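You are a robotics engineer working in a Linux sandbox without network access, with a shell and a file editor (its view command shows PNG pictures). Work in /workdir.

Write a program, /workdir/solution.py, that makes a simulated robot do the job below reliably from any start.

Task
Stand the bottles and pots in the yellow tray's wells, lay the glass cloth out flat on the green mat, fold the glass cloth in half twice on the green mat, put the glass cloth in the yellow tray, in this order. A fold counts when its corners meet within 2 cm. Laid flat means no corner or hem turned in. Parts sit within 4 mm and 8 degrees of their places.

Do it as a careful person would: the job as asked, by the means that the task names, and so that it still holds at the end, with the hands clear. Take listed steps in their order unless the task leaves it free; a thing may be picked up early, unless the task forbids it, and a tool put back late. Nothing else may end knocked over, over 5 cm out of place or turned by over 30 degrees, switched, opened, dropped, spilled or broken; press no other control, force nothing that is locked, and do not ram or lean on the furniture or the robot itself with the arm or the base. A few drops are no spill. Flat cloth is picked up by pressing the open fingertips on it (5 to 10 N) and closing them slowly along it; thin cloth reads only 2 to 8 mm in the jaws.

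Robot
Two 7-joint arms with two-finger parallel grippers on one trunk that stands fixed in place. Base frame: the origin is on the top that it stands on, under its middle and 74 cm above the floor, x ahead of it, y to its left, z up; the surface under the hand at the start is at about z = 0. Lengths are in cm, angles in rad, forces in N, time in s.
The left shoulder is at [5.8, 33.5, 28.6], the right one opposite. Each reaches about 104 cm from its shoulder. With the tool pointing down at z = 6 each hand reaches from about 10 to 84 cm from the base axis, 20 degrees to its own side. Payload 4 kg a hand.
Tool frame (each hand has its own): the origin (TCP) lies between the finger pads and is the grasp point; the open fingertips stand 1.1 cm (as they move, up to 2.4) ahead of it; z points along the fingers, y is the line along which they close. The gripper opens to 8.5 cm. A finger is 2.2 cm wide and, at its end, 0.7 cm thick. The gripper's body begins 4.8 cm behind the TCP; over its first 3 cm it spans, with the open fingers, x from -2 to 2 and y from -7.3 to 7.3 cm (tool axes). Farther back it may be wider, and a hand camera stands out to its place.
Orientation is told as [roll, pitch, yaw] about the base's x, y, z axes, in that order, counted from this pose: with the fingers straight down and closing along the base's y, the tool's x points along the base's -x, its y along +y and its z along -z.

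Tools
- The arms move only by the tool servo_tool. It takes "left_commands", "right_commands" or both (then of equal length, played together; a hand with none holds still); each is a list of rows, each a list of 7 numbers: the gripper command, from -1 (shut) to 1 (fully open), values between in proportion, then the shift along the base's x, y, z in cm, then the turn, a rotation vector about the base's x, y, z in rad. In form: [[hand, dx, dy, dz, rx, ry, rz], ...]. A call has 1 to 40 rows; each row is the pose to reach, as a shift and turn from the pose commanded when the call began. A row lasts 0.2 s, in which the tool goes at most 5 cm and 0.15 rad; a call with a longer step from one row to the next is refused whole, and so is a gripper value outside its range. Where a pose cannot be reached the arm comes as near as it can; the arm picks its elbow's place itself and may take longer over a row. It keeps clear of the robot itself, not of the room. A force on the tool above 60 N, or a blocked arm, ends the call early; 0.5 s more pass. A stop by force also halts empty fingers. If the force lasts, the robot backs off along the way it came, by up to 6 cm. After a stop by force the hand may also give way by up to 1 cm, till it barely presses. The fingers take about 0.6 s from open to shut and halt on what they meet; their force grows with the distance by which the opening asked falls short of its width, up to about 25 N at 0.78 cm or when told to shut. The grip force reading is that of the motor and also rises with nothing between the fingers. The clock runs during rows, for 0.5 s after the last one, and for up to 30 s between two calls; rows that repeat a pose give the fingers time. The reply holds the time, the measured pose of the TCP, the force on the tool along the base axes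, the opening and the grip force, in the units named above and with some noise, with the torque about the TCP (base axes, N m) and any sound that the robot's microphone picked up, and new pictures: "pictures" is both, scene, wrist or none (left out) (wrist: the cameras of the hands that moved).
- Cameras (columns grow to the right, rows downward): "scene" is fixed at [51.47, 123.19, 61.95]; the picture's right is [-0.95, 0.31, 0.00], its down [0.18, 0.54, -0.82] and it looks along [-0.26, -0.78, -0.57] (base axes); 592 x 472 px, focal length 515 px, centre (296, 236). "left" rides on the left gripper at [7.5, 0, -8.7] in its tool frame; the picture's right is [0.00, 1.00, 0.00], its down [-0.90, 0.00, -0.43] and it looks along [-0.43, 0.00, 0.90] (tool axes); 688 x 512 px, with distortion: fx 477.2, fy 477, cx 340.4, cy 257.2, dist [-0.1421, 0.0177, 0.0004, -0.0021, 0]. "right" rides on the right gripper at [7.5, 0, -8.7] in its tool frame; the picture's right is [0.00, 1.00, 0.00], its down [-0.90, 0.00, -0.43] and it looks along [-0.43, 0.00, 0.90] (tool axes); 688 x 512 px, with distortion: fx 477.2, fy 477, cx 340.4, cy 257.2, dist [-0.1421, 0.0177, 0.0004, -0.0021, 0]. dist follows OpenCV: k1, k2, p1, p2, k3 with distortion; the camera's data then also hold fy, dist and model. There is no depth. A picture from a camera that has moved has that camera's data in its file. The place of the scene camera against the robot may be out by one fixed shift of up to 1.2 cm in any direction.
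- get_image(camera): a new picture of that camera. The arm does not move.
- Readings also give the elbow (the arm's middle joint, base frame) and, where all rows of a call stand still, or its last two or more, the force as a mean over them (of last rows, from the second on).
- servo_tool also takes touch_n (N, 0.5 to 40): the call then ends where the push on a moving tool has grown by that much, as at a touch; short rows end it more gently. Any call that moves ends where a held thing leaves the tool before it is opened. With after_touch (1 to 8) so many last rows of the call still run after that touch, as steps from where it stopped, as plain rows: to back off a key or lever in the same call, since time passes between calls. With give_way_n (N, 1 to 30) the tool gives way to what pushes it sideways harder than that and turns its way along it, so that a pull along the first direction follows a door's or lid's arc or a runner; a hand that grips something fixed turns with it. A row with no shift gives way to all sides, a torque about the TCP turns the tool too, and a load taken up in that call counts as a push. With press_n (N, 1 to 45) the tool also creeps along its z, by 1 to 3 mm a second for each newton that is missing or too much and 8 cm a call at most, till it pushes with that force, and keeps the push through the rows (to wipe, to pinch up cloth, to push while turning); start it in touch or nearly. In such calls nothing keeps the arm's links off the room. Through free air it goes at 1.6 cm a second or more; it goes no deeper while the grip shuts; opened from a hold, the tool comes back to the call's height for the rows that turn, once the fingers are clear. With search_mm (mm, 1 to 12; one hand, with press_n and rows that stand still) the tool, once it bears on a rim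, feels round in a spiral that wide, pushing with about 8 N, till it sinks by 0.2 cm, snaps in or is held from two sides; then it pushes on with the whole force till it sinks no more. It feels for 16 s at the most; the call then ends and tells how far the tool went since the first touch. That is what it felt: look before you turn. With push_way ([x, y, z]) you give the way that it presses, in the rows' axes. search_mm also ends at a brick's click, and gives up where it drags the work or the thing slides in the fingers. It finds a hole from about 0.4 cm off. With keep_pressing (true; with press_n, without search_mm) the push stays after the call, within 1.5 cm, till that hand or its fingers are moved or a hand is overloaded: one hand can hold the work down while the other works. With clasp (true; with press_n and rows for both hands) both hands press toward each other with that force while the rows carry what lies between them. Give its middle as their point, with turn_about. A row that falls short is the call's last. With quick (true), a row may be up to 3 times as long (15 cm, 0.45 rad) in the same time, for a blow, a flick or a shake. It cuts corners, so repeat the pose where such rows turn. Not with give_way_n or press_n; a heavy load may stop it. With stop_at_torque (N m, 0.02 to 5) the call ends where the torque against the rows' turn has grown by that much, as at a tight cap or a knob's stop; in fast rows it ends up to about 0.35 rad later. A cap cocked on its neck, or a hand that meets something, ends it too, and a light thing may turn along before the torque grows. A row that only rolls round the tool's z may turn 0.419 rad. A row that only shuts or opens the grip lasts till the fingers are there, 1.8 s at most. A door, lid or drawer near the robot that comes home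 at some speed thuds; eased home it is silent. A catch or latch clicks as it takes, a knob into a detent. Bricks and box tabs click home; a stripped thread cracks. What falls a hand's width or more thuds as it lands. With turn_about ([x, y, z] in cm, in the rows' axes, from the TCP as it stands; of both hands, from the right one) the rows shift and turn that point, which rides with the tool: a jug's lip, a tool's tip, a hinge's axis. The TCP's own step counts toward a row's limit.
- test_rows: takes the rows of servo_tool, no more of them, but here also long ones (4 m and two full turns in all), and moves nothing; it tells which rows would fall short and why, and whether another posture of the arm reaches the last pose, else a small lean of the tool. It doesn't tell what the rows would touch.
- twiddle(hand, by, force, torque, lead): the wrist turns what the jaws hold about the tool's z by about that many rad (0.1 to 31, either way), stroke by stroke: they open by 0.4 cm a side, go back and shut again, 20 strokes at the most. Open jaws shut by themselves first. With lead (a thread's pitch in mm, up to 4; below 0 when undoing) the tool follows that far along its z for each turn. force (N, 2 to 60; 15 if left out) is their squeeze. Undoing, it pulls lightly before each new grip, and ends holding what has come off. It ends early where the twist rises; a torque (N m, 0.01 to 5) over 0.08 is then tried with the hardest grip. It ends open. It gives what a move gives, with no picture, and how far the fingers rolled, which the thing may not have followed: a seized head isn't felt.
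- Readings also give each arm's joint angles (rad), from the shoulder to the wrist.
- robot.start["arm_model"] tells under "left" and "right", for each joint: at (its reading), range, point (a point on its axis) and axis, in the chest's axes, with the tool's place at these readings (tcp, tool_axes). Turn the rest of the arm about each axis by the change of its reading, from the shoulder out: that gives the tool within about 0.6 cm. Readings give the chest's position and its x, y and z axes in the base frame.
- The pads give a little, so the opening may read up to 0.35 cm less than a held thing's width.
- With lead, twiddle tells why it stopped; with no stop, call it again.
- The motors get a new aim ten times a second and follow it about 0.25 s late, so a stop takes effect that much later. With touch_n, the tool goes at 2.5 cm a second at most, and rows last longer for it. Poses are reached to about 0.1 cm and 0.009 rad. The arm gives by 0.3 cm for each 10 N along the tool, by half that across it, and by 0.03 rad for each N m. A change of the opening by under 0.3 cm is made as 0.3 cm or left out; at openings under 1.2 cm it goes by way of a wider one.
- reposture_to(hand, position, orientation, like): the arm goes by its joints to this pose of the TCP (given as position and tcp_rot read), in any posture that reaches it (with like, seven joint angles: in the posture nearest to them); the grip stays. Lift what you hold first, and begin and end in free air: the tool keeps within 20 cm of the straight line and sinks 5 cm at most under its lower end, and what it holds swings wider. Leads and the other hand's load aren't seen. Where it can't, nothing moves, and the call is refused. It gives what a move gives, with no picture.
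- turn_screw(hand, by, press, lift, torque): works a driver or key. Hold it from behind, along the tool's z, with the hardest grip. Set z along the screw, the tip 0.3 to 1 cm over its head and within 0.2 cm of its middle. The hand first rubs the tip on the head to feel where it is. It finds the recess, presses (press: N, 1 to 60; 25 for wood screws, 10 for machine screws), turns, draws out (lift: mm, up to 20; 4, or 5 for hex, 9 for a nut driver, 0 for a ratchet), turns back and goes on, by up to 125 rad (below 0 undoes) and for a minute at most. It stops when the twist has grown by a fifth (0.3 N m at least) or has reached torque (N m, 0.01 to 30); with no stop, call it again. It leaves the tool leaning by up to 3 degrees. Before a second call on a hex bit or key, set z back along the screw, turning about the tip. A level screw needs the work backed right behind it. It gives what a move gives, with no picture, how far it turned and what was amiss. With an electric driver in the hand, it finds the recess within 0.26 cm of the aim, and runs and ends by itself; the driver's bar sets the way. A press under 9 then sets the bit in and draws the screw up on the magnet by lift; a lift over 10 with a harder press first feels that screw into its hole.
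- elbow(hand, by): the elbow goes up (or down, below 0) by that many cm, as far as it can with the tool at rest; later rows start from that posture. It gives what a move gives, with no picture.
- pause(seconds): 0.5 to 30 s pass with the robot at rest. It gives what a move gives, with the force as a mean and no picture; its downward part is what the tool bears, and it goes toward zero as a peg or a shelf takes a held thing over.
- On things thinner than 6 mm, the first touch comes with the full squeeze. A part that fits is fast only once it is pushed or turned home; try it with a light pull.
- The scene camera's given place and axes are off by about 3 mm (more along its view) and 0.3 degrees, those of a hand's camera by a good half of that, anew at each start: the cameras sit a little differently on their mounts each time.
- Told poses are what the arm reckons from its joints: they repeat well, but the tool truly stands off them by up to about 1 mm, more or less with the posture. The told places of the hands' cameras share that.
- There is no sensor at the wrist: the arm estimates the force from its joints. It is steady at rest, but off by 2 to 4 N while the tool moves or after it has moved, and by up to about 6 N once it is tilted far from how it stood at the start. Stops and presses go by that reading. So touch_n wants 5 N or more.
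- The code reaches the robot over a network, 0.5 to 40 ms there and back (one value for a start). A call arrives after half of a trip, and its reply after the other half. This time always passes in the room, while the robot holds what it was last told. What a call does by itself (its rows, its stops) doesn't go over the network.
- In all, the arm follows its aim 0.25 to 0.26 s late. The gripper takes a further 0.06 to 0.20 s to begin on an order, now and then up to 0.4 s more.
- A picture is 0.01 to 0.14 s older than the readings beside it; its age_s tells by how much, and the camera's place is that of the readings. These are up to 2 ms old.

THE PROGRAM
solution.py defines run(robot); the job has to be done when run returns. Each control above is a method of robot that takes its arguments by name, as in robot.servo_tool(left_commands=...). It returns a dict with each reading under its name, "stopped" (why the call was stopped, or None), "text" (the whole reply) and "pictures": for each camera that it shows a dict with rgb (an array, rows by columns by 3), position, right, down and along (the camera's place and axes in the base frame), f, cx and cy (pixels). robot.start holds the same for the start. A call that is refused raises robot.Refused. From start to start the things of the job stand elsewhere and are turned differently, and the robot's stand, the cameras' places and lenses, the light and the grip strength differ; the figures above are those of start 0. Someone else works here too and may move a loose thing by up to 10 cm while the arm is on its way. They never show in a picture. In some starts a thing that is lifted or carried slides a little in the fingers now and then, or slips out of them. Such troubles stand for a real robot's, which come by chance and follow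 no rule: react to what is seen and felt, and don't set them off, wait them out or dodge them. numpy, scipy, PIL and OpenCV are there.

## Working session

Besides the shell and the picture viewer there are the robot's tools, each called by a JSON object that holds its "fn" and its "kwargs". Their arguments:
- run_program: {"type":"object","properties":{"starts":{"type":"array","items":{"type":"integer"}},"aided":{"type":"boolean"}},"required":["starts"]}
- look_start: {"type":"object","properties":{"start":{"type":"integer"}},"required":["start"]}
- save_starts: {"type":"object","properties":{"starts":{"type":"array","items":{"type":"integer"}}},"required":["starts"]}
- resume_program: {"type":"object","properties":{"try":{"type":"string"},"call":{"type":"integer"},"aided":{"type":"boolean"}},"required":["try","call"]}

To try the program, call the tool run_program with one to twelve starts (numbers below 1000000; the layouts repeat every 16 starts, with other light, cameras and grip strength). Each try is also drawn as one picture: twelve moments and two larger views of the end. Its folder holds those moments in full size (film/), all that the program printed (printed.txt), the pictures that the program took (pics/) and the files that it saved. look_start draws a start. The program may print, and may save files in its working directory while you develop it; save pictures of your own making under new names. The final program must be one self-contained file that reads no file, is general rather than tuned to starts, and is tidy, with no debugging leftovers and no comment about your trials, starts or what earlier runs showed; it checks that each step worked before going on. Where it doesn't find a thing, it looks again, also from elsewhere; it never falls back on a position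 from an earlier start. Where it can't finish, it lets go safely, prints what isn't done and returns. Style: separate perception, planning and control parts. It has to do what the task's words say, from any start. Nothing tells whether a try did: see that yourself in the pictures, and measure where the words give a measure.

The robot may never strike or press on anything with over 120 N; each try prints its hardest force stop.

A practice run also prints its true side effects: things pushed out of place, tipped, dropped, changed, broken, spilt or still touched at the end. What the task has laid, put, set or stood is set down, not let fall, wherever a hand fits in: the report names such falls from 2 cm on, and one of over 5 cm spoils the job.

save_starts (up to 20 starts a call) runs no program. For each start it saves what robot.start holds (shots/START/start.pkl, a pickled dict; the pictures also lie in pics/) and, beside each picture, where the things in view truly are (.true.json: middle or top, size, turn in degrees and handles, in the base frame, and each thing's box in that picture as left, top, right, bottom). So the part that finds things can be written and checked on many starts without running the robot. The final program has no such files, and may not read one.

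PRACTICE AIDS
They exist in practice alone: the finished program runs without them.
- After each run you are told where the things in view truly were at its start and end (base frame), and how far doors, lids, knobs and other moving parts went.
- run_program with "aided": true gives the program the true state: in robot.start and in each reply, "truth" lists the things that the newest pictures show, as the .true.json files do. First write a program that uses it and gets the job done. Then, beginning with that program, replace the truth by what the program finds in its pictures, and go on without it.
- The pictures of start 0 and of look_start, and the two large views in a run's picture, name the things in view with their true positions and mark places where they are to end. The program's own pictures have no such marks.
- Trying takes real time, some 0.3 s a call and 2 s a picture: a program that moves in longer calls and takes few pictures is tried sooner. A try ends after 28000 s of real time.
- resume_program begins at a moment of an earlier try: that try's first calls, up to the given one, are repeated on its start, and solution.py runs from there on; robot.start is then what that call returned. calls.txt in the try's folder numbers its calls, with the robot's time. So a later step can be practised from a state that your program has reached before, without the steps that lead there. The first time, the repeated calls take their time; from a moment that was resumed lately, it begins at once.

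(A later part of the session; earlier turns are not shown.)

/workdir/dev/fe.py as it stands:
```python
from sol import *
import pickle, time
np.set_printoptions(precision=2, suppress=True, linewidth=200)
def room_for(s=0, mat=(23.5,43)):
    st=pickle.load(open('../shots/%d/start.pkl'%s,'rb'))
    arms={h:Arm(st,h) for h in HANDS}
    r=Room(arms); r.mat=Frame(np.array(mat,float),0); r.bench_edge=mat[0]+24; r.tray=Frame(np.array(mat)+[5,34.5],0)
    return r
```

```bash
cd /workdir; cat dev/lg.py; python3 dev/lg.py '039*' -t | cut -c1-600
```

```text
"""lg.py pattern: compact log"""
import sys,glob,re
for run in sorted(glob.glob('/workdir/runs/'+sys.argv[1]),key=lambda r:(r.split('start')[0],int(r.split('start')[-1]))):
    out=[];on=False
    for l in open(run+'/log.txt'):
        b=l.split('] ',1)[-1].strip()
        if 'BEGUN' in l: on=True; out.append('|begun %s|'%l[1:l.index(']')].strip()); continue
        if b.startswith('look_at_cloth') and '->' in b:
            m=re.search(r"'v(\d+)', (\d+), (\d+)",b); t=re.search(r"\((\d[\d.]*|None), \[\[",b); s=re.search(r"\), \[\s*([\d.]+)\s+([\d.]+)\s*\], ([\d.]+), \[?([^\])]*)\]?\)",b)
            out.append('\n  v%s A%s c%s'%m.groups()+(' %.1fx%.1f m%.1f b'%tuple(map(float,s.groups()[:3]))+'/'.join('%.1f'%float(x) for x in s.group(4).split()) if s and float(s.group(3))<2.5 else '')+(' '+t.group(1) if t and '-t' in sys.argv else ''))
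        elif b.startswith('PICKUP'): w=b.split(); out.append(w[1] if w[2]=='True' else '(%s)'%w[1][0])
        elif b.startswith('PERFORM'): out.append(''.join(h[0] for h in ('left','right') if "'"+h+"'" in b))
        elif b.startswith('IRON'): out.append('iron-'+b[7]+re.sub(r'\s+',' ',b.split("'")[3]))
        elif b.startswith('PINCH'): out.append(b[6:].replace(' ',''))
        elif b.startswith('folds_seen') and '-> None' not in b:
            g=re.search(r'-> (\d) gaps \[([^\]]*)\]',b); n=int(g.group(1)); v=[float(x) for x in g.group(2).split()]
            out.append('F%d'%n+('<%s>'%','.join('%.1f'%x for x in (v[:2] if n==1 else v[-1:])) if n else ''))
        elif b.startswith('TROUBLE'): out.append('!'+b[8:60].replace('; looking again',''))
        elif b.startswith('. '):
            if on or 'force on the tool' not in b: out.append('STOP(%s)'%re.sub(r'servo_tool|stopped in row \d+|None|the ','',b[2:110]).strip()[:60])
        elif b.startswith('REFUSED'): out.append('REF')
        elif b.startswith(('FLAT','NOTE')) or not l.startswith('['): out.append(re.sub(r'\s+',' ',b)[:150])
    print(run.split('/')[-1],' '.join(out), l[:l.index(']')+1] if l.startswith('[') else '')
039_start0 !the resin bottle is no longer where it stood; lookin |begun 129 248/310| NOTE queue 9 NOTE edge False 
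  v28 A265 c0 0.27 tip l [0.84] 
  v30 A336 c0 0.36 ends lr [0.24,0.49] 
  v33 A417 c2 0.42 (h) hem lr [0.53,0.53] 
  v36 A557 c1 0.57 (h) hem lr [0.53,0.66] 
  v39 A632 c2 0.64 (h) (h) hem lr REF !the right arm found no way 
  v40 A633 c2 0.64 (h) (h) hem lr REF !the right arm found no way 
  v41 A634 c2 0.64 (h) (h) hem lr [0.21,1.01] 
  v44 A616 c2 0.62 tip r [0.17] STOP(right hand out of reach, approached as far as arm can: row 2) STOP(right hand out of reach, approached as far as arm can: row 3) STOP(right hand out of reach, approached as far as arm can: row 1) 
  v46 A365 c1 0.37 (p) ends lr [0.28,0.21] 
  v49 A463 c0 0.46 (e) (e) (e) tip l [0.24] 
  v51 A362 c0 0.36 ends lr [0.49,0.49] STOP((left hand): held thing left tool; commanded pose is now mea) 
  v54 A406 c1 0.41 ends lr [0.28,0.32] 
  v57 A344 c0 0.36 tip r [0.53] 
  v59 A328 c0 0.33 ends lr [0.53,0.73] 
  v62 A343 c0 0.36 ends lr [0.56,0.59] NOTE not done: spreading, folding and stowing the cloth [442 986/1854]
039_start1 !the pigment pot is no longer where it stood; looking STOP((left hand): it sank and bears again, or is held from two si) !the gel coat pot did not find its well; looking agai |begun 165 300/354| NOTE queue 11 NOTE edge True 
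  v35 A249 c1 0.25 (p) tip l [0.23] 
  v37 A517 c1 0.52 (p) (p) ends lr [0.27,0.66] 
  v40 A558 c1 0.57 hem lr [0.2,0.23] 
  v43 A897 c3 0.9 (h) (h) (h) (h) hem lr [0.2,0.23] 
  v46 A954 c1 31.3x30.9 m1.9 b1.8/1.9/0.8/1.3 0.95 F0 hem lr [0.2,0.23] 
  v49 A981 c3 31.2x31.6 m1.0 b0.7/0.4/1.3/1.1 0.98 F0 iron-l[37.75 48.34] 
  v51 A989 c4 31.5x31.5 m0.9 b0.7/0.5/0.3/1.1 0.99 F0 iron-l[15.58 47.37] 
  v53 A994 c4 31.6x31.5 m0.6 b0.8/0.5/0.3/0.2 0.99 F0 iron-r[17.1 24.25] 
  v55 A1002 c4 31.7x31.7 m0.4 b0.3/0.5/0.3/0.3 1.0 F0 crease lr [0.2,0.2] 
  v58 A508 c4 16.0x31.8 m0.3 b0.2/0.4/0.3/0.2 0.5 F1<0.2,0.3> crease l [0.35] 
  v62 A263 c3 15.5x17.2 m0.9 b0.7/0.4/0.8/1.1 0.26 (p) (p) (p) (p) tip l [0.35] 
  v66 A359 c3 0.36 ends lr [0.31,0.35] 
  v69 A384 c3 0.39 tip l [0.27] 
  v71 A318 c2 11.7x28.2 m2.3 b0.5/-0.2/1.1/3.3 0.33 ends lr [0.2,0.39] 
  v74 A378 c1 0.39 ends lr [0.39,0.39] NOTE not done: spreading, folding and stowing the cloth [456 999/1720]
039_start2 !the resin bottle is no longer where it stood; lookin |begun 127 232/276| NOTE queue 8 NOTE edge True 
  v27 A321 c0 0.29 ends lr !the cloth is no longer where it lay 
  v29 A319 c0 0.29 tip l [0.29] 
  v31 A496 c1 0.5 part_of_a_hem lr [0.21,0.55] 
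  v34 A675 c2 0.68 hem lr [0.21,0.21] 
  v37 A986 c2 31.2x31.6 m0.8 b1.0/0.5/0.3/0.3 0.98 F0 iron-r[16.39 26.89] 
  v39 A987 c3 31.4x31.5 m0.5 b0.0/0.6/0.2/0.5 0.99 F0 crease lr [0.55,0.21] 
  v42 A502 c4 15.8x31.8 m0.3 b0.2/0.4/0.3/0.3 0.5 F1<0.6,1.3> crease l [0.84] 
  v46 A311 c3 0.32 (p) (p) ends lr [0.0,0.4] !the cloth is not in the fingers 
  v51 A324 c2 0.33 (p) ends lr [0.51,0.72] 
  v54 A311 c1 0.33 tip l [0.29] 
  v56 A391 c2 0.39 hem lr [0.44,0.36] 
  v59 A481 c1 0.47 (p) (p) (e) (e) (e) tip r [0.21] STOP(right hand out of reach, approached as far as arm can: row 1) STOP(right hand out of reach, approached as far as arm can: row 3) STOP(right hand out of reach, approached as far as arm can: row 1) 
  v61 A451 c0 0.46 ends lr [0.15,0.25] 
  v64 A424 c1 0.44 ends lr [0.04,0.29] !the cloth is not in the fingers 
  v67 A433 c1 0.45 tip l [0.21] NOTE not done: spreading, folding and stowing the cloth [446 956/1689]
039_start3 |begun 117 229/311| NOTE queue 7 NOTE edge True 
  v26 A290 c1 20.9x14.8 m2.3 b3.1/1.5/3.3/1.4 0.29 (p) tip l [0.22] 
  v28 A478 c1 0.5 (h) hem lr [0.11,0.37] !the cloth slid out of the fingers 
  v31 A477 c1 0.5 (h) hem lr [0.15,0.18] STOP((right hand): held thing left tool; commanded pose is now me) 
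  v34 A317 c0 0.33 ends lr [0.44,0.37] 
  v37 A367 c1 0.37 tip l [0.85] 
  v39 A308 c0 0.31 ends lr [0.3,0.41] 
  v42 A276 c0 0.29 ends lr REF !the right arm found no way 
  v43 A274 c0 0.29 (e) ends lr REF !the right arm found no way 
  v44 A274 c0 0.29 tip l [0.33] 
  v46 A516 c2 0.53 hem lr [0.33,0.22] 
  v49 A929 c1 30.8x30.8 m2.3 b3.1/0.5/0.4/1.2 0.92 F0 (h) (h) (h) hem lr [0.15,0.22] 
  v52 A917 c2 29.8x31.1 m1.5 b1.8/-0.3/1.2/1.2 0.91 (h) hem lr [0.15,0.18] 
  v55 A964 c3 31.1x31.2 m1.2 b1.0/0.8/0.7/1.6 0.95 F0 (h) (h) (h) (h) (h) hem lr [0.18,0.3] 
  v58 A980 c2 31.4x31.6 m1.6 b0.3/1.1/0.5/1.9 0.97 F0 iron-l[39.56 26.95] 
  v60 A984 c3 31.6x31.5 m1.5 b0.4/0.7/0.6/1.9 0.98 F0 (h) (h) (h) (h) hem lr [0.0,0.22] !the cloth is not in the fingers NOTE not done: spreading, folding and stowing the cloth [416 944/1671]
039_start4 |begun 113 230/318| NOTE queue 10 NOTE edge True 
  v25 A408 c1 0.41 tip l [0.76] 
  v27 A341 c0 0.35 (e) ends lr [0.52,0.12] 
  v30 A390 c1 0.41 ends lr [0.2,0.52] 
  v33 A364 c0 0.38 tip l [0.2] 
  v35 A498 c0 0.5 (e) (e) ends lr !the cloth is no longer where it lay 
  v37 A495 c1 0.5 (e) ends lr !the cloth is no longer where it lay 
  v39 A494 c1 0.5 ends lr !the cloth is no longer where it lay 
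  v41 A495 c1 0.5 tip r !the cloth is no longer where it lay 
  v43 A494 c1 0.5 (e) ends lr !the cloth is no longer where it lay 
  v45 A494 c1 0.5 (e) ends lr !the cloth is no longer where it lay 
  v47 A495 c1 0.5 ends lr !the cloth is no longer where it lay 
  v49 A495 c1 0.5 tip r !the cloth is no longer where it lay 
  v51 A495 c1 0.5 (e) ends lr !the cloth is no longer where it lay 
  v53 A494 c1 0.5 (e) ends lr !the cloth is no longer where it lay 
  v55 A495 c1 0.5 ends lr !the cloth is no longer where it lay NOTE not done: spreading, folding and stowing the cloth [373 755/1059]
039_start5 |begun 109 192/259| NOTE queue 0 NOTE edge False 
  v24 A279 c1 0.28 (p) (p) tip l [0.19] 
  v26 A704 c2 0.72 hem lr [0.0,0.29] !the cloth is not in the fingers 
  v29 A750 c2 0.76 hem lr [0.0,0.26] !the cloth is not in the fingers 
  v32 A774 c1 0.79 (h) hem lr [0.19,0.29] 
  v35 A604 c1 0.64 (p) (e) (e) (e) tip l [0.19] 
  v38 A652 c2 0.66 (p) (p) (p) ends lr [0.29,0.19] 
  v41 A738 c2 0.74 tip r [0.19] 
  v43 A674 c0 0.68 ends lr !the cloth is no longer where it lay 
  v45 A675 c0 0.68 ends lr !the cloth is no longer where it lay 
  v47 A676 c0 0.68 ends lr !the cloth is no longer where it lay 
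  v49 A676 c0 0.68 tip l [0.19] 
  v51 A672 c1 0.68 (p) (p) ends lr [0.26,0.19] 
  v54 A655 c2 0.67 hem lr [0.16,0.35] 
  v57 A917 c3 0.92 (h) (h) (h) (h) hem lr [0.26,0.38] STOP((left hand): held thing left tool; commanded pose is now mea) 
  v60 A850 c3 0.86 (h) (h) (h) (h) (h) hem lr [0.26,0.16] !the cloth slid out of the fingers NOTE not done: spreading, folding and stowing the cloth [413 906/1516]
039_start6 |begun 113 201/245| NOTE queue 3 NOTE edge False 
  v24 A330 c0 0.34 tip l [0.12] STOP((left hand): held thing left tool; commanded pose is now mea) 
  v26 A264 c1 0.26 tip l [0.32] 
  v28 A331 c2 0.34 (p) (p) ends lr [0.24,0.44] 
  v31 A317 c1 0.34 tip l [0.32] 
  v33 A409 c1 0.42 ends lr [0.24,0.36] 
  v36 A443 c0 0.46 (e) (e) (e) (t) tip l [0.32] 
  v38 A358 c2 0.36 (h) hem lr [0.24,0.08] !the cloth is not in the fingers 
  v41 A370 c1 0.37 tip l [1.08] 
  v43 A319 c1 0.34 tip l [0.24] 
  v45 A358 c1 0.36 (p) ends lr [1.24,0.28] STOP(right hand out of reach, approached as far as arm can: row 1) 
  v48 A254 c0 0.27 ends lr [0.4,0.24] 
  v51 A473 c0 0.48 ends lr [1.16,0.2] 
  v54 A484 c0 0.51 ends lr REF !the right arm found no way 
  v55 A483 c0 0.51 ends lr REF !the right arm found no way 
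  v56 A483 c0 0.51 tip l [0.48] NOTE not done: spreading, folding and stowing the cloth [386 869/1567]
039_start7 !the gel coat pot is no longer where it stood; lookin |begun 128 223/293| NOTE queue 4 NOTE edge True 
  v27 A261 c0 0.26 ends lr [0.41,0.48] STOP(right hand out of reach, approached as far as arm can: row 4) 
  v30 A562 c0 0.57 ends lr [0.2,0.24] 
  v33 A775 c1 0.78 (h) (h) hem lr [0.15,0.28] 
  v36 A953 c3 31.0x30.8 m1.1 b0.2/1.1/0.4/0.8 0.96 F0 hem lr [0.2,0.24] 
  v39 A982 c3 31.3x31.6 m0.9 b0.9/0.5/0.7/1.1 0.98 F0 iron-r[17.42 24.64] 
  v42 A963 c2 31.3x31.4 m1.1 b1.6/0.4/0.6/1.0 0.97 F0 (h) (h) (h) (h) hem lr [0.24,0.24] 
  v45 A961 c2 30.8x31.1 m1.3 b-0.3/1.8/0.3/0.6 0.97 F0 hem lr [0.2,0.24] 
  v48 A988 c4 31.5x31.5 m0.7 b0.5/0.9/0.6/0.8 0.98 F0 iron-l[38.8 29.57] 
  v50 A997 c4 31.6x31.6 m0.5 b0.6/0.3/0.6/0.7 0.99 F0 crease lr [0.43,0.2] 
  v53 A505 c4 15.9x31.8 m0.4 b0.2/0.6/0.6/0.4 0.51 F1<0.4,0.7> crease l [1.04] 
  v57 A328 c1 0.33 (p) ends lr [0.0,0.2] !the cloth is not in the fingers 
  v62 A336 c0 0.34 ends lr [0.24,0.52] 
  v65 A321 c0 0.34 tip l [0.15] 
  v67 A489 c2 0.5 hem lr [0.2,0.15] 
  v70 A921 c4 29.9x31.3 m1.8 b1.1/1.0/0.3/2.1 0.92 (h) (h) (h) (h) (h) hem lr [0.28,0.24] NOTE not done: spreading, folding and stowing the cloth [464 1005/1751]
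039_start8 !the resin bottle is no longer where it stood; lookin |begun 128 230/280| NOTE queue 2 NOTE edge True 
  v27 A255 c1 0.25 tip r [0.19] 
  v29 A444 c0 0.44 ends lr [0.31,0.31] 
  v32 A316 c2 0.33 (p) tip l [0.47] 
  v34 A430 c1 0.43 ends lr [0.43,0.28] 
  v37 A772 c1 0.77 (h) (h) hem lr [0.25,0.25] 
  v40 A920 c2 0.92 (h) (h) hem lr [0.19,0.19] 
  v43 A968 c2 0.96 (h) (h) (h) (h) hem lr [0.19,0.25] 
  v46 A912 c1 30.9x30.9 m1.8 b1.5/0.0/0.0/2.6 0.96 F0 hem lr [0.28,0.19] 
  v49 A978 c4 31.1x31.6 m0.9 b0.3/0.5/1.2/0.8 0.97 F0 iron-l[39.88 44.94] 
  v51 A982 c3 31.1x31.6 m0.5 b0.2/0.5/0.5/0.6 0.98 F0 crease lr [0.19,0.19] 
  v54 A500 c4 15.8x31.7 m0.4 b0.0/0.5/0.3/0.2 0.5 F1<0.4,0.7> crease l [0.37] 
  v58 A266 c2 15.8x17.1 m1.5 b0.6/1.6/0.7/0.8 0.26 (p) (p) (p) tip l [0.25] 
  v62 A373 c1 0.37 (e) (e) ends lr !the cloth is no longer where it lay 
  v64 A373 c2 0.37 tip r [0.19] 
  v66 A433 c0 0.44 ends lr [0.19,0.25] NOTE not done: spreading, folding and stowing the cloth [444 1013/1850]
039_start9 |begun 112 201/256| NOTE queue 6 NOTE edge False 
  v24 A222 c0 0.23 tip l [0.61] 
  v26 A431 c2 0.42 (h) hem lr [0.29,0.64] 
  v29 A765 c2 0.77 hem lr [0.17,0.2] 
  v32 A394 c1 0.44 (p) ends lr [0.17,1.04] 
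  v35 A832 c1 31.2x31.2 m1.1 b1.5/0.2/0.0/0.3 0.9 F0 hem lr [0.2,0.49] 
  v38 A994 c4 31.5x31.7 m0.7 b1.0/0.5/0.8/0.3 0.99 F0 iron-r[16.68 26.44] 
  v40 A993 c4 31.5x31.6 m0.5 b0.6/0.4/0.7/0.4 0.99 F0 crease lr [0.2,0.32] 
  v43 A506 c3 16.0x31.7 m0.4 b0.2/0.6/0.6/0.2 0.5 F1<0.8,1.3> crease l [0.64] 
  v47 A262 c3 16.1x16.4 m0.6 b0.5/0.9/0.6/0.3 0.26 F2<1.6> packet l [0.67] 
  v52 A239 c3 15.7x15.5 m1.9 b1.0/1.9/0.1/0.8 0.26 (p) (p) (p) (p) (p) tip l [0.2] 
  v54 A254 c2 16.6x15.7 m2.0 b2.6/1.1/0.6/1.9 0.27 (p) tip l [0.2] 
  v56 A609 c1 0.61 tip l [0.2] 
  v58 A421 c1 0.43 (p) ends lr [0.72,1.07] 
  v61 A359 c0 0.37 ends lr [0.32,0.49] 
  v64 A352 c0 0.38 tip l [0.23] NOTE not done: spreading, folding and stowing the cloth [427 957/1820]
039_start10 |begun 114 205/276| NOTE queue 1 NOTE edge True 
  v24 A236 c1 0.24 tip r [0.26] STOP(right hand out of reach, approached as far as arm can: row 4) STOP(right hand out of reach, approached as far as arm can: row 1) 
  v26 A556 c2 0.57 (p) (p) ends lr [0.19,0.29] 
  v29 A429 c0 0.43 (e) ends lr [0.26,0.29] 
  v32 A505 c3 0.5 hem lr REF STOP(right hand out of reach, approached as far as arm can: row 1) REF !the right arm found no way 
  v33 A503 c2 0.5 tip r [0.0] !the cloth is not in the fingers 
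  v35 A507 c2 0.52 (h) hem lr [0.19,0.26] 
  v38 A529 c2 0.53 hem lr [0.29,1.15] 
  v41 A554 c2 0.54 (h) (h) (h) (h) (p) ends lr [0.19,0.32] 
  v44 A478 c0 0.48 ends lr [0.29,0.26] 
  v47 A477 c2 0.5 (p) (p) ends lr [0.19,0.35] 
  v50 A343 c0 0.35 tip r [0.19] STOP(right hand out of reach, approached as far as arm can: row 4) STOP(right hand out of reach, approached as far as arm can: row 1) 
  v52 A301 c0 0.31 (e) (e) (e) tip r [0.29] STOP(right hand out of reach, approached as far as arm can: row 4) STOP(right hand out of reach, approached as far as arm can: row 1) 
  v54 A395 c1 0.41 (h) (h) ends lr [0.0,0.67] !the cloth is not in the fingers 
  v57 A441 c2 0.46 (h) (h) (p) (p) (e) ends lr [0.0,0.38] !the cloth is not in the fingers 
  v60 A416 c2 0.43 hem lr [0.26,0.26] NOTE not done: spreading, folding and stowing the cloth [458 1044/1882]
039_start11 STOP((left hand): it sank and bears again, or is held from two si) |begun 113 215/298| NOTE queue 5 NOTE edge True 
  v25 A245 c1 0.25 tip l [0.29] 
  v27 A467 c2 0.47 hem lr [0.29,0.31] 
  v30 A721 c2 0.71 (h) (h) (h) (h) (h) (h) (p) ends lr [0.08,0.31] !the cloth is not in the fingers 
  v33 A722 c2 0.72 (h) (h) (h) (h) (h) (h) (p) ends lr [0.29,0.23] 
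  v36 A582 c1 0.58 (h) (h) (h) (e) ends lr [0.29,0.29] 
  v39 A549 c1 0.55 tip l [0.21] 
  v41 A376 c0 0.38 ends lr [0.21,0.21] 
  v44 A525 c0 0.52 ends lr [0.65,0.36] 
  v47 A524 c0 0.52 (e) ends lr [0.21,0.31] 
  v50 A478 c0 0.49 ends lr [0.23,0.36] 
  v53 A480 c1 0.49 tip l [0.81] 
  v55 A341 c0 0.35 ends lr [0.23,0.81] 
  v58 A300 c0 0.32 (e) ends lr [0.31,0.36] 
  v61 A412 c1 0.43 (h) (h) ends lr [0.23,0.29] 
  v64 A446 c1 0.46 (h) (h) hem lr [0.23,0.23] NOTE not done: spreading, folding and stowing the cloth [449 982/1929]
```

```bash
cd /workdir; cat dev/sv.py dev/pv.py; grep -h "FOLDED\|SNAP" runs/039_start{1,2,7,8,9}/log.txt | cut -c1-260
```

```text
"""sv.py cols size run[:a,b]...: crops round the cloth of every SNAP, with true corners"""
from util import *
from fe import *
import sys,re
cols,S=int(sys.argv[1]),int(sys.argv[2]); ims=[]
for pat in sys.argv[3:]:
  sel=slice(None)
  if ':' in pat: pat,sel=pat.split(':'); sel=slice(*[int(a) if a else None for a in sel.split(',')])
  for run in sorted(glob.glob('/workdir/runs/'+pat+'*')):
    for k,tag in re.findall(r"SNAP v(\d+) (\S+)",open(run+'/log.txt').read())[sel]:
        v=loadview(run+'/v%03d.pkl'%int(k)); t=v.d['truth']['glass cloth']; C=np.array(t['own_corners']); M=np.array(t['centre'])
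        c=v.project(M).astype(int); r=int(min(256,13*477/norm(M-v.eye))); c=np.clip(c,[r,r*3//4],[688-r,512-r*3//4])
        im=np.clip(255*(v.rgb/255.)**1.8*1.05,0,255).astype(np.uint8)
        for j,p in enumerate(v.project(C)): cv2.drawMarker(im,tuple(int(x) for x in p),(255,0,0),cv2.MARKER_CROSS,6,1)
        im=cv2.resize(im[c[1]-r*3//4:c[1]+r*3//4,c[0]-r:c[0]+r],(S,S*3//4),interpolation=cv2.INTER_AREA)
        cv2.putText(im,'%s v%s %s'%(run.split('/')[-1][:3],k,tag),(3,13),0,0.45,(255,0,0),1); ims.append(im)
save(tile(ims,cols))
"""pv.py cols scale run k... : whole pictures with true corners"""
from util import *
from fe import *
import sys
ims=[]
for a in sys.argv[3:]:
    if not a.isdigit(): run=a; continue
    k=int(a); v=loadview('../runs/%s/v%03d.pkl'%(run,k)); im=v.rgb.copy()
    C=v.d['truth'].get('glass cloth',{}).get('own_corners',[])
    for i,q in enumerate(C):
        p=tuple(int(a) for a in v.project(np.array(q))); cv2.drawMarker(im,p,(255,0,0),cv2.MARKER_CROSS,10,1); cv2.putText(im,str(i),p,0,0.5,(255,0,0),1)
    if v.eye[2]>40 and len(C):
        c=v.project(np.array(v.d['truth']['glass cloth'].get('centre',np.mean(C,0)))).astype(int); im=np.pad(im,((200,200),(200,200),(0,0)))[c[1]+200-128:c[1]+200+128,c[0]+200-172:c[0]+200+172]; im=cv2.resize(im,None,fx=2,fy=2)
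    im=cv2.resize(im,None,fx=float(sys.argv[2]),fy=float(sys.argv[2]),interpolation=cv2.INTER_AREA); cv2.putText(im,'%s v%d'%(run.split('start')[-1],k),(3,13),0,0.45,(255,0,0),1); ims.append(im)
save(tile(ims,int(sys.argv[1])))
[340 719/1086] FOLDED 1 [ 0.24  0.3  30.91 31.1  31.11 31.3 ] [[42.8, 21.2, 1.1], [42.9, 21.0, 0.9], [43.1, 52.3, 0.4], [43.0, 52.1, 0.5]]
[343 723/1091] SNAP v60 close1 8.50 gap 31.3 (42.8,21.2,1.1) (42.9,21.0,0.9) (43.1,52.3,0.4) (43.0,52.1,0.5)
[359 756/1207] FOLDED 2 [0.7  1.18 2.38 2.64 2.79 3.19] [[42.4, 21.6, 1.4], [41.3, 19.3, 0.7], [41.9, 19.5, 0.4], [42.6, 22.2, 0.4]]
[362 760/1213] SNAP v64 close2 8.50 gap 3.2 (42.4,21.6,1.4) (41.3,19.3,0.7) (41.9,19.5,0.4) (42.6,22.2,0.4)
[251 516/792] FOLDED 1 [ 0.57  1.29 30.72 31.11 31.3  31.7 ] [[42.7, 55.2, 0.8], [42.3, 24.1, 1.5], [42.6, 23.5, 0.4], [42.8, 54.8, 0.4]]
[254 520/796] SNAP v44 close1 8.51 gap 31.7 (42.7,55.2,0.8) (42.3,24.1,1.5) (42.6,23.5,0.4) (42.8,54.8,0.4)
[270 551/862] FOLDED 2 [ 5.23  5.63  9.08 14.86 16.56 19.3 ] [[46.1, 28.8, 1.0], [41.0, 27.8, 1.6], [30.7, 17.2, 0.1], [37.7, 32.2, 0.4]]
[273 556/867] SNAP v48 close2 8.51 gap 19.3 (46.1,28.8,1.0) (41.0,27.8,1.6) (30.7,17.2,0.1) (37.7,32.2,0.4)
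[337 714/1175] FOLDED 1 [ 0.41  0.73 31.   31.1  31.11 31.2 ] [[42.2, 55.2, 0.8], [42.2, 24.2, 1.3], [42.0, 24.1, 0.6], [42.2, 55.3, 0.4]]
[340 718/1181] SNAP v55 close1 8.48 gap 31.2 (42.2,55.2,0.8) (42.2,24.2,1.3) (42.0,24.1,0.6) (42.2,55.3,0.4)
[355 751/1290] FOLDED 2 [ 5.45 10.06 13.12 13.21 14.36 18.15] [[46.4, 29.5, 0.3], [41.5, 27.3, 1.2], [32.7, 17.6, 0.4], [32.1, 30.8, 0.4]]
[358 755/1296] SNAP v59 close2 8.53 gap 18.1 (46.4,29.5,0.3) (41.5,27.3,1.2) (32.7,17.6,0.4) (32.1,30.8,0.4)
[353 771/1355] FOLDED 1 [ 0.37  0.67 30.71 30.71 31.01 31.01] [[42.7, 49.7, 1.2], [42.1, 49.7, 0.9], [42.5, 19.0, 0.5], [42.7, 18.7, 0.4]]
[356 775/1360] SNAP v56 close1 8.53 gap 31.0 (42.7,49.7,1.2) (42.1,49.7,0.9) (42.5,19.0,0.5) (42.7,18.7,0.4)
[373 815/1475] FOLDED 2 [ 2.29  2.64  2.77 10.26 12.62 12.89] [[43.4, 20.7, 0.4], [34.0, 24.8, 0.4], [46.0, 20.9, 0.8], [45.4, 18.8, 0.1]]
[376 820/1480] SNAP v60 close2 8.49 gap 12.9 (43.4,20.7,0.4) (34.0,24.8,0.4) (46.0,20.9,0.8) (45.4,18.8,0.1)
[273 580/929] FOLDED 1 [ 0.82  1.3  30.61 30.62 31.2  31.23] [[42.8, 23.6, 0.8], [42.4, 23.0, 0.4], [42.4, 54.2, 0.4], [41.9, 54.2, 1.6]]
[276 584/933] SNAP v45 close1 8.53 gap 31.2 (42.8,23.6,0.8) (42.4,23.0,0.4) (42.4,54.2,0.4) (41.9,54.2,1.6)
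[292 624/1045] FOLDED 2 [0.8  0.85 0.88 1.05 1.58 1.63] [[44.5, 28.6, 0.9], [43.8, 27.2, 0.7], [43.8, 28.0, 0.4], [43.8, 28.8, 0.4]]
[295 627/1048] SNAP v49 close2 8.53 gap 1.6 (44.5,28.6,0.9) (43.8,27.2,0.7) (43.8,28.0,0.4) (43.8,28.8,0.4)
```

```bash
cd /workdir/dev; python3 sv.py 4 380 039_start1 039_start2 039_start7 039_start8 039_start9; python3 pv.py 3 0.6 039_start9 50 51 52 && cp /tmp/m.png /tmp/m2.png;  python3 sv.py 4 380 039_start1 039_start2 039_start7 039_start8 039_start9
```

```text
(no output)
```

View /tmp/m.png

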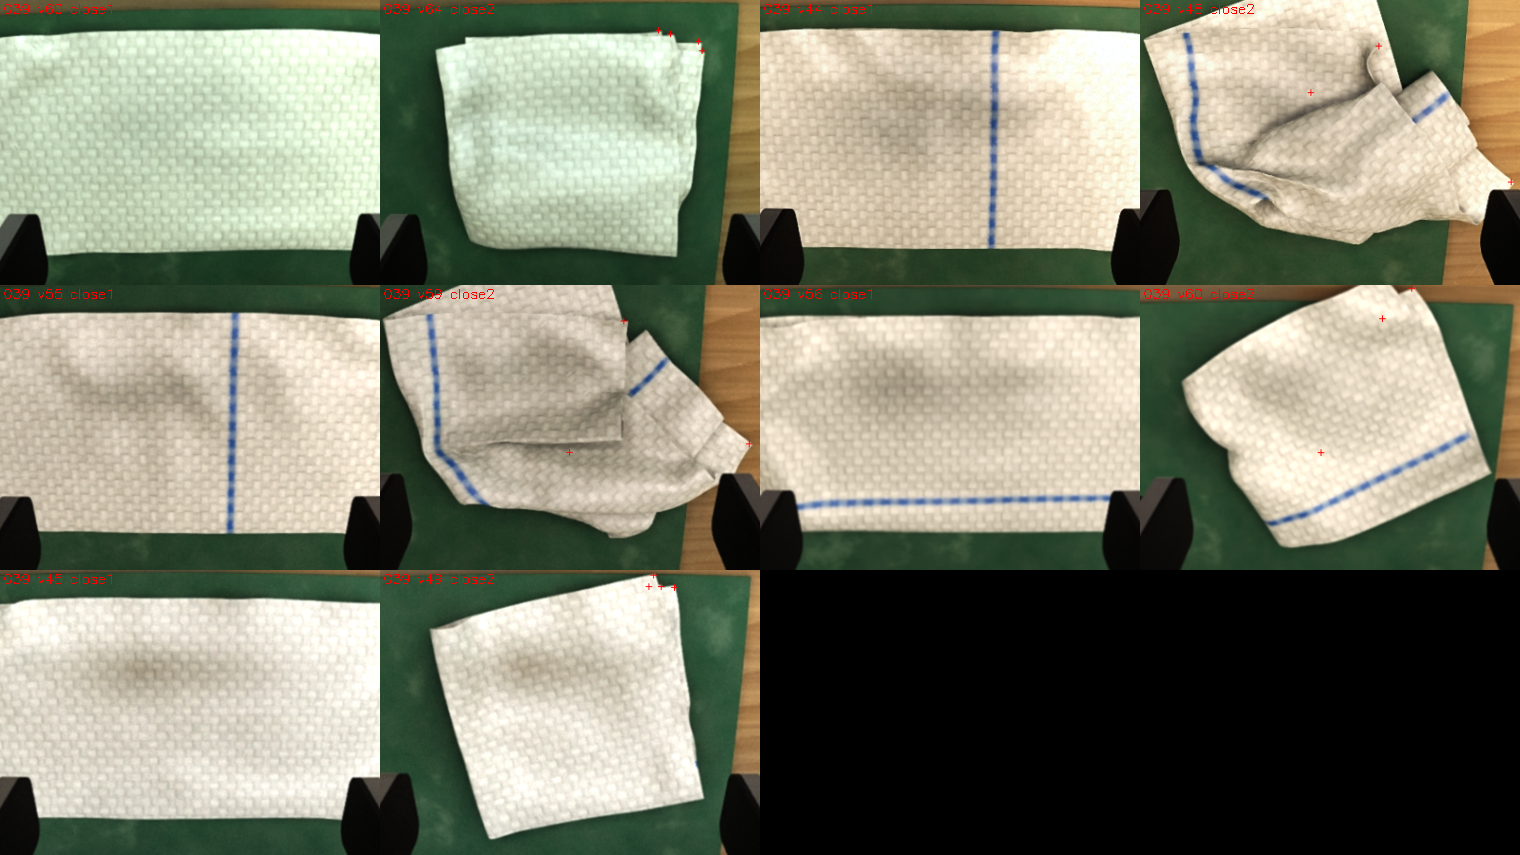

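View /tmp/m2.png

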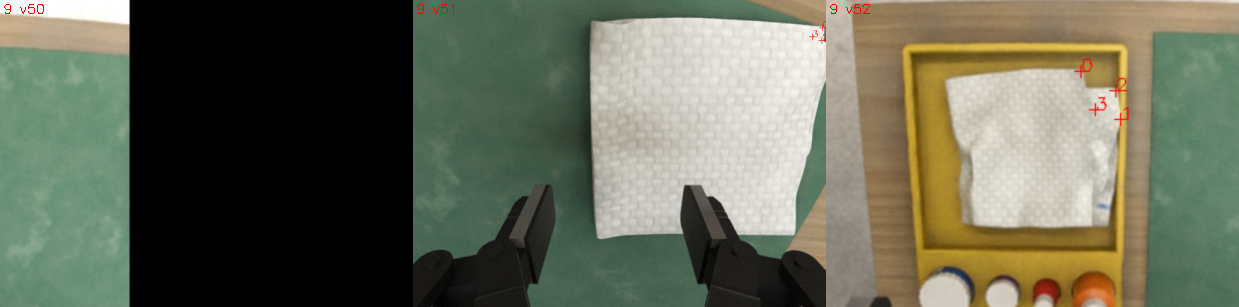

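```bash
cd /workdir; cat dev/x9.py; cat dev/pp.py dev/snaps.py | head -60; grep -n "look_at_cloth\|BEGUN" runs/039_start{2,9}/log.txt | cut -c1-200 | head -40; grep -h "mount_error_from" runs/039_start{1,2,7,8,9}/log.txt | cut -c1-200
```

```text
def run(robot):
    try: strip_tests(robot)
    except Exception: log(_tb.format_exc())
def strip_tests(robot):
    scout = resumed(robot, (23.5, 43), (-0.2, 0.17, -0.3)); f = Folder(scout); rig, room = f.rig, f.room
    k = variant(3); f.folds = 1
    tests = (((38.86, 5.5, 16, 0.45), (38.86, 5.5, 16, 0.45), (31.1, 5.5, 7, 1.1), (46.6, 6.5, 7, 0.45)),
             ((38.86, 5.5, 7, 0.45), (38.86, 5.5, 7, 0.45), (31.1, 5.5, 16, 1.1), (46.6, 6.5, 16, 0.45)))[k % 2]
    side_camera(rig)
    def pairs(tag):
        rig.look('right'); c = np.array(truth('glass cloth')['own_corners'])
        log('SNAP', 'v%d' % _S['k'], tag, rig.opening('left'), c[1] - c[0], c[2] - c[3], 'y', c[:, 1])
    pairs('begin')
    for y, opening, force, step in tests:
        _, grip, hold = next(pinch_holds(room, 'left', [Grip(np.array([32.6, y]), -direction(0.021 + np.pi / 2), opening, 0, None)]))
        parts = {'left': Part(grip, hold, [])}; down = pinching_pose(room, grip, hold)
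        rig.travel('left', raised(down, 4), grip.opening) if rig.aim['left'][0][2] > 15 else rig.move({'left': [raised(down, 4)]}, opening=grip.opening)
        rig.try_move({'left': [raised(down, 0.6)]}, speed=5, touch_n=8)
        shares = np.r_[0, 0, 0, 0, np.linspace(0, 1, 1 + int(grip.opening / step)), 1, 1, 1]
        f.stroke([((1 - s) * grip.opening, 0) for s in shares], {'left': grip.closing}, force)
        pairs('%s/%s/%s' % (opening, force, step))
        f.unpinch(parts); rig.move({'left': [raised(rig.aim['left'], 4)]}, speed=10); pairs('open')
"""pp.py cols scale pattern [fail|all]: close-ups before pinches with planned fingertips"""
from util import *
from fe import *
import sys,re,sol
cols,scale=int(sys.argv[1]),float(sys.argv[2]); ims=[]
def arr(s): return np.array([float(x) for x in s.strip('[]() ').replace(',',' ').split()])
for run in sorted(glob.glob('/workdir/runs/'+sys.argv[3])):
    parts={};seen=[]
    for l in open(run+'/log.txt'):
        if 'PERFORM' in l: parts={h:(arr(a),arr(b)) for h,a,b in re.findall(r"'(left|right)': \('([^']*)', '([^']*)'",l)}; seen=[]
        m=re.search(r"look_closely \(\) -> (\[.*\]) v(\d+)",l)
        if m: seen.append((arr(m.group(1)),int(m.group(2))))
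        m=re.search(r"PINCH (\[.*\])",l)
        if m:
            for (h,(xy,hold)),(sh,k),o in zip(parts.items(),seen,arr(m.group(1))):
                if sys.argv[4]=='fail' and o>0.13: continue
                v=loadview(run+'/v%03d.pkl'%k); g=sol.Grid.around(xy+sh,8,0.05); im=np.ascontiguousarray(rgbmap(v,g,0.4))
                F=Frame(xy+sh,hold[0])
                for s in (-1,1):
                    cv2.polylines(im,[np.array([g.to_pixel(F.to_base(p)) for p in ((-1.1,2.1*s),(1.1,2.1*s),(1.1,2.8*s),(-1.1,2.8*s))]).astype(np.int32)],True,(255,0,0),1)
                im=cv2.resize(im,None,fx=scale,fy=scale,interpolation=cv2.INTER_AREA)
                cv2.putText(im,'%s v%d %s %.2f lean %.2f'%(run.split('start')[-1],k,h[0],o,hold[1]),(3,13),0,0.45,(255,0,0),1); ims.append(im)
save(tile(ims,cols))
"""snaps.py cols scale run [a,b]: own-camera crops round the fingertips of every SNAP"""
from util import *
from fe import *
import sys,re
cols,scale=int(sys.argv[1]),float(sys.argv[2]); ims=[]
for pat in sys.argv[3:]:
  sel=slice(None)
  if ':' in pat: pat,sel=pat.split(':'); sel=slice(*[int(a) if a else None for a in sel.split(',')])
  for run in sorted(glob.glob('/workdir/runs/'+pat)):
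    for k,tag in re.findall(r"SNAP v(\d+) (\S+)",open(run+'/log.txt').read())[sel]:
        v=loadview(run+'/v%03d.pkl'%int(k)); h=v.d['hand']; p,ax=v.d['poses'][h]
        c=v.project(p+ax[:,2]*3.5).astype(int)
        im=np.pad(v.rgb,((200,200),(200,200),(0,0)))[c[1]+200-140:c[1]+200+120,c[0]+200-170:c[0]+200+170]
        im=cv2.resize(im,None,fx=scale,fy=scale,interpolation=cv2.INTER_AREA)
        cv2.putText(im,'%s v%s %s %.2f'%(run.split('start')[-1],k,tag,v.d['openings'][h]),(3,13),0,0.45,(255,0,0),1); ims.append(im)
save(tile(ims,cols))
runs/039_start2/log.txt:27:[127 232/276] BEGUN
runs/039_start2/log.txt:30:[131 240/284] look_at_cloth () -> cloth ('v27', 321, 0, '(F([30.59  0.25] 0.748), [13.61 26.57], 7.95, [4.75 2.52 2.29 2.93])', (0.29, [[19.3, 1.9, 2.7], [23.3, 13.7, 0.3], 
runs/039_start2/log.txt:36:[144 266/305] look_at_cloth () -> cloth ('v29', 319, 0, '(F([33.89  0.92] -0.345), [29.19 15.17], 7.56, [3.25 0.9  9.18 0.05])', (0.29, [[19.3, 1.9, 2.7], [23.3, 13.7, 0.3],
runs/039_start2/log.txt:42:[159 303/400] look_at_cloth () -> cloth ('v31', 496, 1, '(F([33.19 28.29] -0.326), [20.5  25.51], 3.44, [1.17 0.29 4.95 0.28])', (0.5, [[25.3, 23.8, 0.4], [32.5, 43.0, 1.5],
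runs/039_start2/log.txt:49:[188 368/526] look_at_cloth () -> cloth ('v34', 675, 2, '(F([28.76  9.44] 0.052), [27.09 26.57], 4.61, [1.61 0.42 6.23 4.39])', (0.68, [[20.8, 22.2, 4.1], [32.8, 25.9, 1.9],
runs/039_start2/log.txt:56:[210 425/643] look_at_cloth () -> cloth ('v37', 986, 2, '(F([28.07 38.16] -0.024), [31.23 31.64], 0.80, [0.99 0.45 0.3  0.31])', (0.98, [[43.5, 53.8, 0.7], [42.6, 22.6, 1.4]
runs/039_start2/log.txt:60:[227 457/684] look_at_cloth () -> cloth ('v39', 987, 3, '(F([27.12 37.29] -0.026), [31.4  31.51], 0.48, [0.03 0.63 0.16 0.48])', (0.99, [[42.9, 52.9, 0.6], [41.4, 21.7, 1.4]
runs/039_start2/log.txt:67:[251 516/792] look_at_cloth () -> cloth ('v42', 502, 4, '(F([35.21 39.15] -0.006), [15.83 31.8 ], 0.33, [0.17 0.41 0.32 0.28])', (0.5, [[42.7, 55.2, 0.8], [42.3, 24.1, 1.5],
runs/039_start2/log.txt:75:[270 551/862] look_at_cloth () -> cloth ('v46', 311, 3, '(F([35.13 31.16] 0.634), [21.3  16.03], 3.68, [-0.57  1.59  1.18  5.24])', (0.32, [[46.1, 28.8, 1.0], [41.0, 27.8, 1
runs/039_start2/log.txt:87:[296 601/931] look_at_cloth () -> cloth ('v51', 324, 2, '(F([34.37 31.95] -0.737), [15.2  24.38], 5.17, [6.62 0.3  2.41 1.11])', (0.33, [[46.2, 32.1, 1.1], [41.9, 30.7, 1.5]
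runs/039_start2/log.txt:95:[326 670/1089] look_at_cloth () -> cloth ('v54', 311, 1, '(F([29.87  2.15] -0.203), [26.22 12.6 ], 3.14, [0.51 2.02 4.28 0.64])', (0.33, [[34.8, -1.8, 0.1], [34.1, 0.6, 0.1]
runs/039_start2/log.txt:101:[342 710/1238] look_at_cloth () -> cloth ('v56', 391, 2, '(F([28.62 26.2 ] -0.215), [15.43 27.37], 3.22, [0.08 0.23 3.44 3.46])', (0.39, [[37.7, 30.7, 1.6], [31.3, 31.4, 1.
runs/039_start2/log.txt:108:[366 766/1367] look_at_cloth () -> cloth ('v59', 481, 1, '(F([20.62 39.41] 0.346), [18.95 27.25], 4.19, [1.06 0.25 4.2  4.23])', (0.47, [[23.5, 50.9, 1.7], [20.7, 45.7, 0.6
runs/039_start2/log.txt:122:[388 825/1475] look_at_cloth () -> cloth ('v61', 451, 0, '(F([31.79 20.38] 0.338), [13.29 38.46], 5.58, [4.44 2.91 0.33 7.55])', (0.46, [[37.5, 2.3, 1.2], [25.2, 13.0, 2.6]
runs/039_start2/log.txt:129:[412 877/1566] look_at_cloth () -> cloth ('v64', 424, 1, '(F([24.43 15.75] 0.042), [13.72 38.08], 6.79, [-0.82  9.91  5.78  0.45])', (0.44, [[18.4, -4.1, 1.1], [19.0, 13.0,
runs/039_start2/log.txt:137:[435 920/1616] look_at_cloth () -> cloth ('v67', 433, 1, '(F([23.16 14.66] 0.086), [13.74 38.58], 6.82, [-0.97  9.6   5.8   0.01])', (0.45, [[17.5, -6.0, 0.8], [17.8, 11.7,
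runs/039_start9/log.txt:23:[112 201/256] BEGUN
runs/039_start9/log.txt:26:[116 209/264] look_at_cloth () -> cloth ('v24', 222, 0, '(F([33.    2.65] -0.441), [19.3  12.41], 2.82, [2.01 1.13 4.03 1.8 ])', (0.23, [[28.8, -0.8, 1.7], [27.5, 9.9, 0.1],
runs/039_start9/log.txt:32:[133 252/356] look_at_cloth () -> cloth ('v26', 431, 2, '(F([31.04 24.36] 0.296), [15.52 30.38], 5.02, [3.12 1.7  1.47 7.18])', (0.42, [[32.7, 15.8, 0.1], [32.5, 7.8, 0.1], 
runs/039_start9/log.txt:40:[156 311/479] look_at_cloth () -> cloth ('v29', 765, 2, '(F([29.03  8.14] 0.218), [31.24 25.02], 3.39, [ 3.97  0.08 -0.04  0.41])', (0.77, [[18.8, 5.0, 0.1], [10.9, 16.8, 0.
runs/039_start9/log.txt:47:[178 362/587] look_at_cloth () -> cloth ('v32', 394, 1, '(F([30.64 27.54] -0.052), [30.84 13.74], 6.17, [-0.3   0.93 -0.25  7.89])', (0.44, [[42.0, 19.0, 0.1], [13.5, 21.7, 
runs/039_start9/log.txt:55:[206 426/707] look_at_cloth () -> cloth ('v35', 832, 1, '(F([36.31 12.32] -0.194), [31.17 31.17], 1.12, [1.49 0.23 0.   0.29])', (0.9, [[47.6, -5.8, 0.8], [19.3, -0.2, 0.1],
runs/039_start9/log.txt:62:[232 485/797] look_at_cloth () -> cloth ('v38', 994, 4, '(F([28.17 38.04] 0.001), [31.46 31.7 ], 0.71, [1.   0.54 0.75 0.33])', (0.99, [[43.4, 22.7, 0.7], [13.1, 22.6, 0.4],
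runs/039_start9/log.txt:66:[249 519/828] look_at_cloth () -> cloth ('v40', 993, 4, '(F([27.81 37.67] 0.009), [31.54 31.58], 0.52, [0.55 0.43 0.72 0.4 ])', (0.99, [[43.1, 22.3, 0.7], [12.5, 21.9, 0.4],
runs/039_start9/log.txt:73:[273 580/929] look_at_cloth () -> cloth ('v43', 506, 3, '(F([35.06 38.78] 0.003), [15.98 31.72], 0.40, [0.18 0.56 0.64 0.22])', (0.5, [[42.8, 23.6, 0.8], [42.4, 23.0, 0.4], 
runs/039_start9/log.txt:81:[292 624/1045] look_at_cloth () -> cloth ('v47', 262, 3, '(F([35.32 33.86] 0.202), [16.08 16.38], 0.61, [0.46 0.89 0.58 0.28])', (0.26, [[44.5, 28.6, 0.9], [43.8, 27.2, 0.7]
runs/039_start9/log.txt:90:[316 674/1175] look_at_cloth () -> cloth ('v52', 239, 3, '(F([32.76 75.44] 0.045), [15.73 15.49], 1.88, [1.02 1.94 0.15 0.81])', (0.26, [[40.8, 71.0, 3.3], [36.3, 67.2, 3.1]
runs/039_start9/log.txt:101:[332 716/1301] look_at_cloth () -> cloth ('v54', 254, 2, '(F([31.77  7.53] -0.713), [16.55 15.72], 2.01, [2.56 1.12 0.59 1.89])', (0.27, [[22.6, 4.3, 0.4], [22.7, 10.0, 0.5
runs/039_start9/log.txt:108:[348 761/1393] look_at_cloth () -> cloth ('v56', 609, 1, '(F([30.79 17.32] 0.661), [25.82 24.55], 3.16, [1.25 2.55 0.26 2.77])', (0.61, [[15.4, 25.1, 0.4], [29.8, 0.6, 0.1]
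runs/039_start9/log.txt:114:[366 807/1485] look_at_cloth () -> cloth ('v58', 421, 1, '(F([32.82 20.67] 0.341), [13.22 36.32], 5.83, [5.52 2.56 0.2  7.13])', (0.43, [[29.0, 41.6, 0.4], [22.4, 15.5, 0.1
runs/039_start9/log.txt:122:[391 870/1583] look_at_cloth () -> cloth ('v61', 359, 0, '(F([20.37 13.58] 0.051), [ 9.51 38.26], 4.38, [3.84 0.75 0.29 3.88])', (0.37, [[22.7, 34.4, 0.4], [26.0, 13.7, 0.4
runs/039_start9/log.txt:129:[416 924/1716] look_at_cloth () -> cloth ('v64', 352, 0, '(F([28.64 23.53] -0.087), [31.27 12.69], 6.27, [ 7.61  4.2  -1.74  1.02])', (0.38, [[50.4, 24.6, -5.0], [33.6, 16.
[ 19 40/64] mount_error_from (F([28.91 71.96] 0.008)) -> ([ 0.11  0.04 -0.08  0.01  0.01 -0.  ], F([28.59 72.58] 0.004)) 
[ 20 43/55] mount_error_from (F([28.77 77.25] -0.002)) -> ([-0.13  0.17 -0.02 -0.   -0.    0.  ], F([28.7  77.44] -0.003)) 
[ 20 41/48] mount_error_from (F([28.6  77.56] 0.002)) -> ([ 0.1   0.07 -0.05 -0.   -0.    0.  ], F([28.6  77.41] -0.000)) 
[ 19 41/48] mount_error_from (F([28.53 67.42] -0.003)) -> ([-0.04  0.1  -0.35 -0.   -0.    0.  ], F([28.67 67.31] -0.006)) 
[ 19 40/66] mount_error_from (F([28.7  77.43] 0.003)) -> ([-0.03  0.11 -0.1  -0.    0.    0.  ], F([28.69 77.54] -0.002)) 
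```

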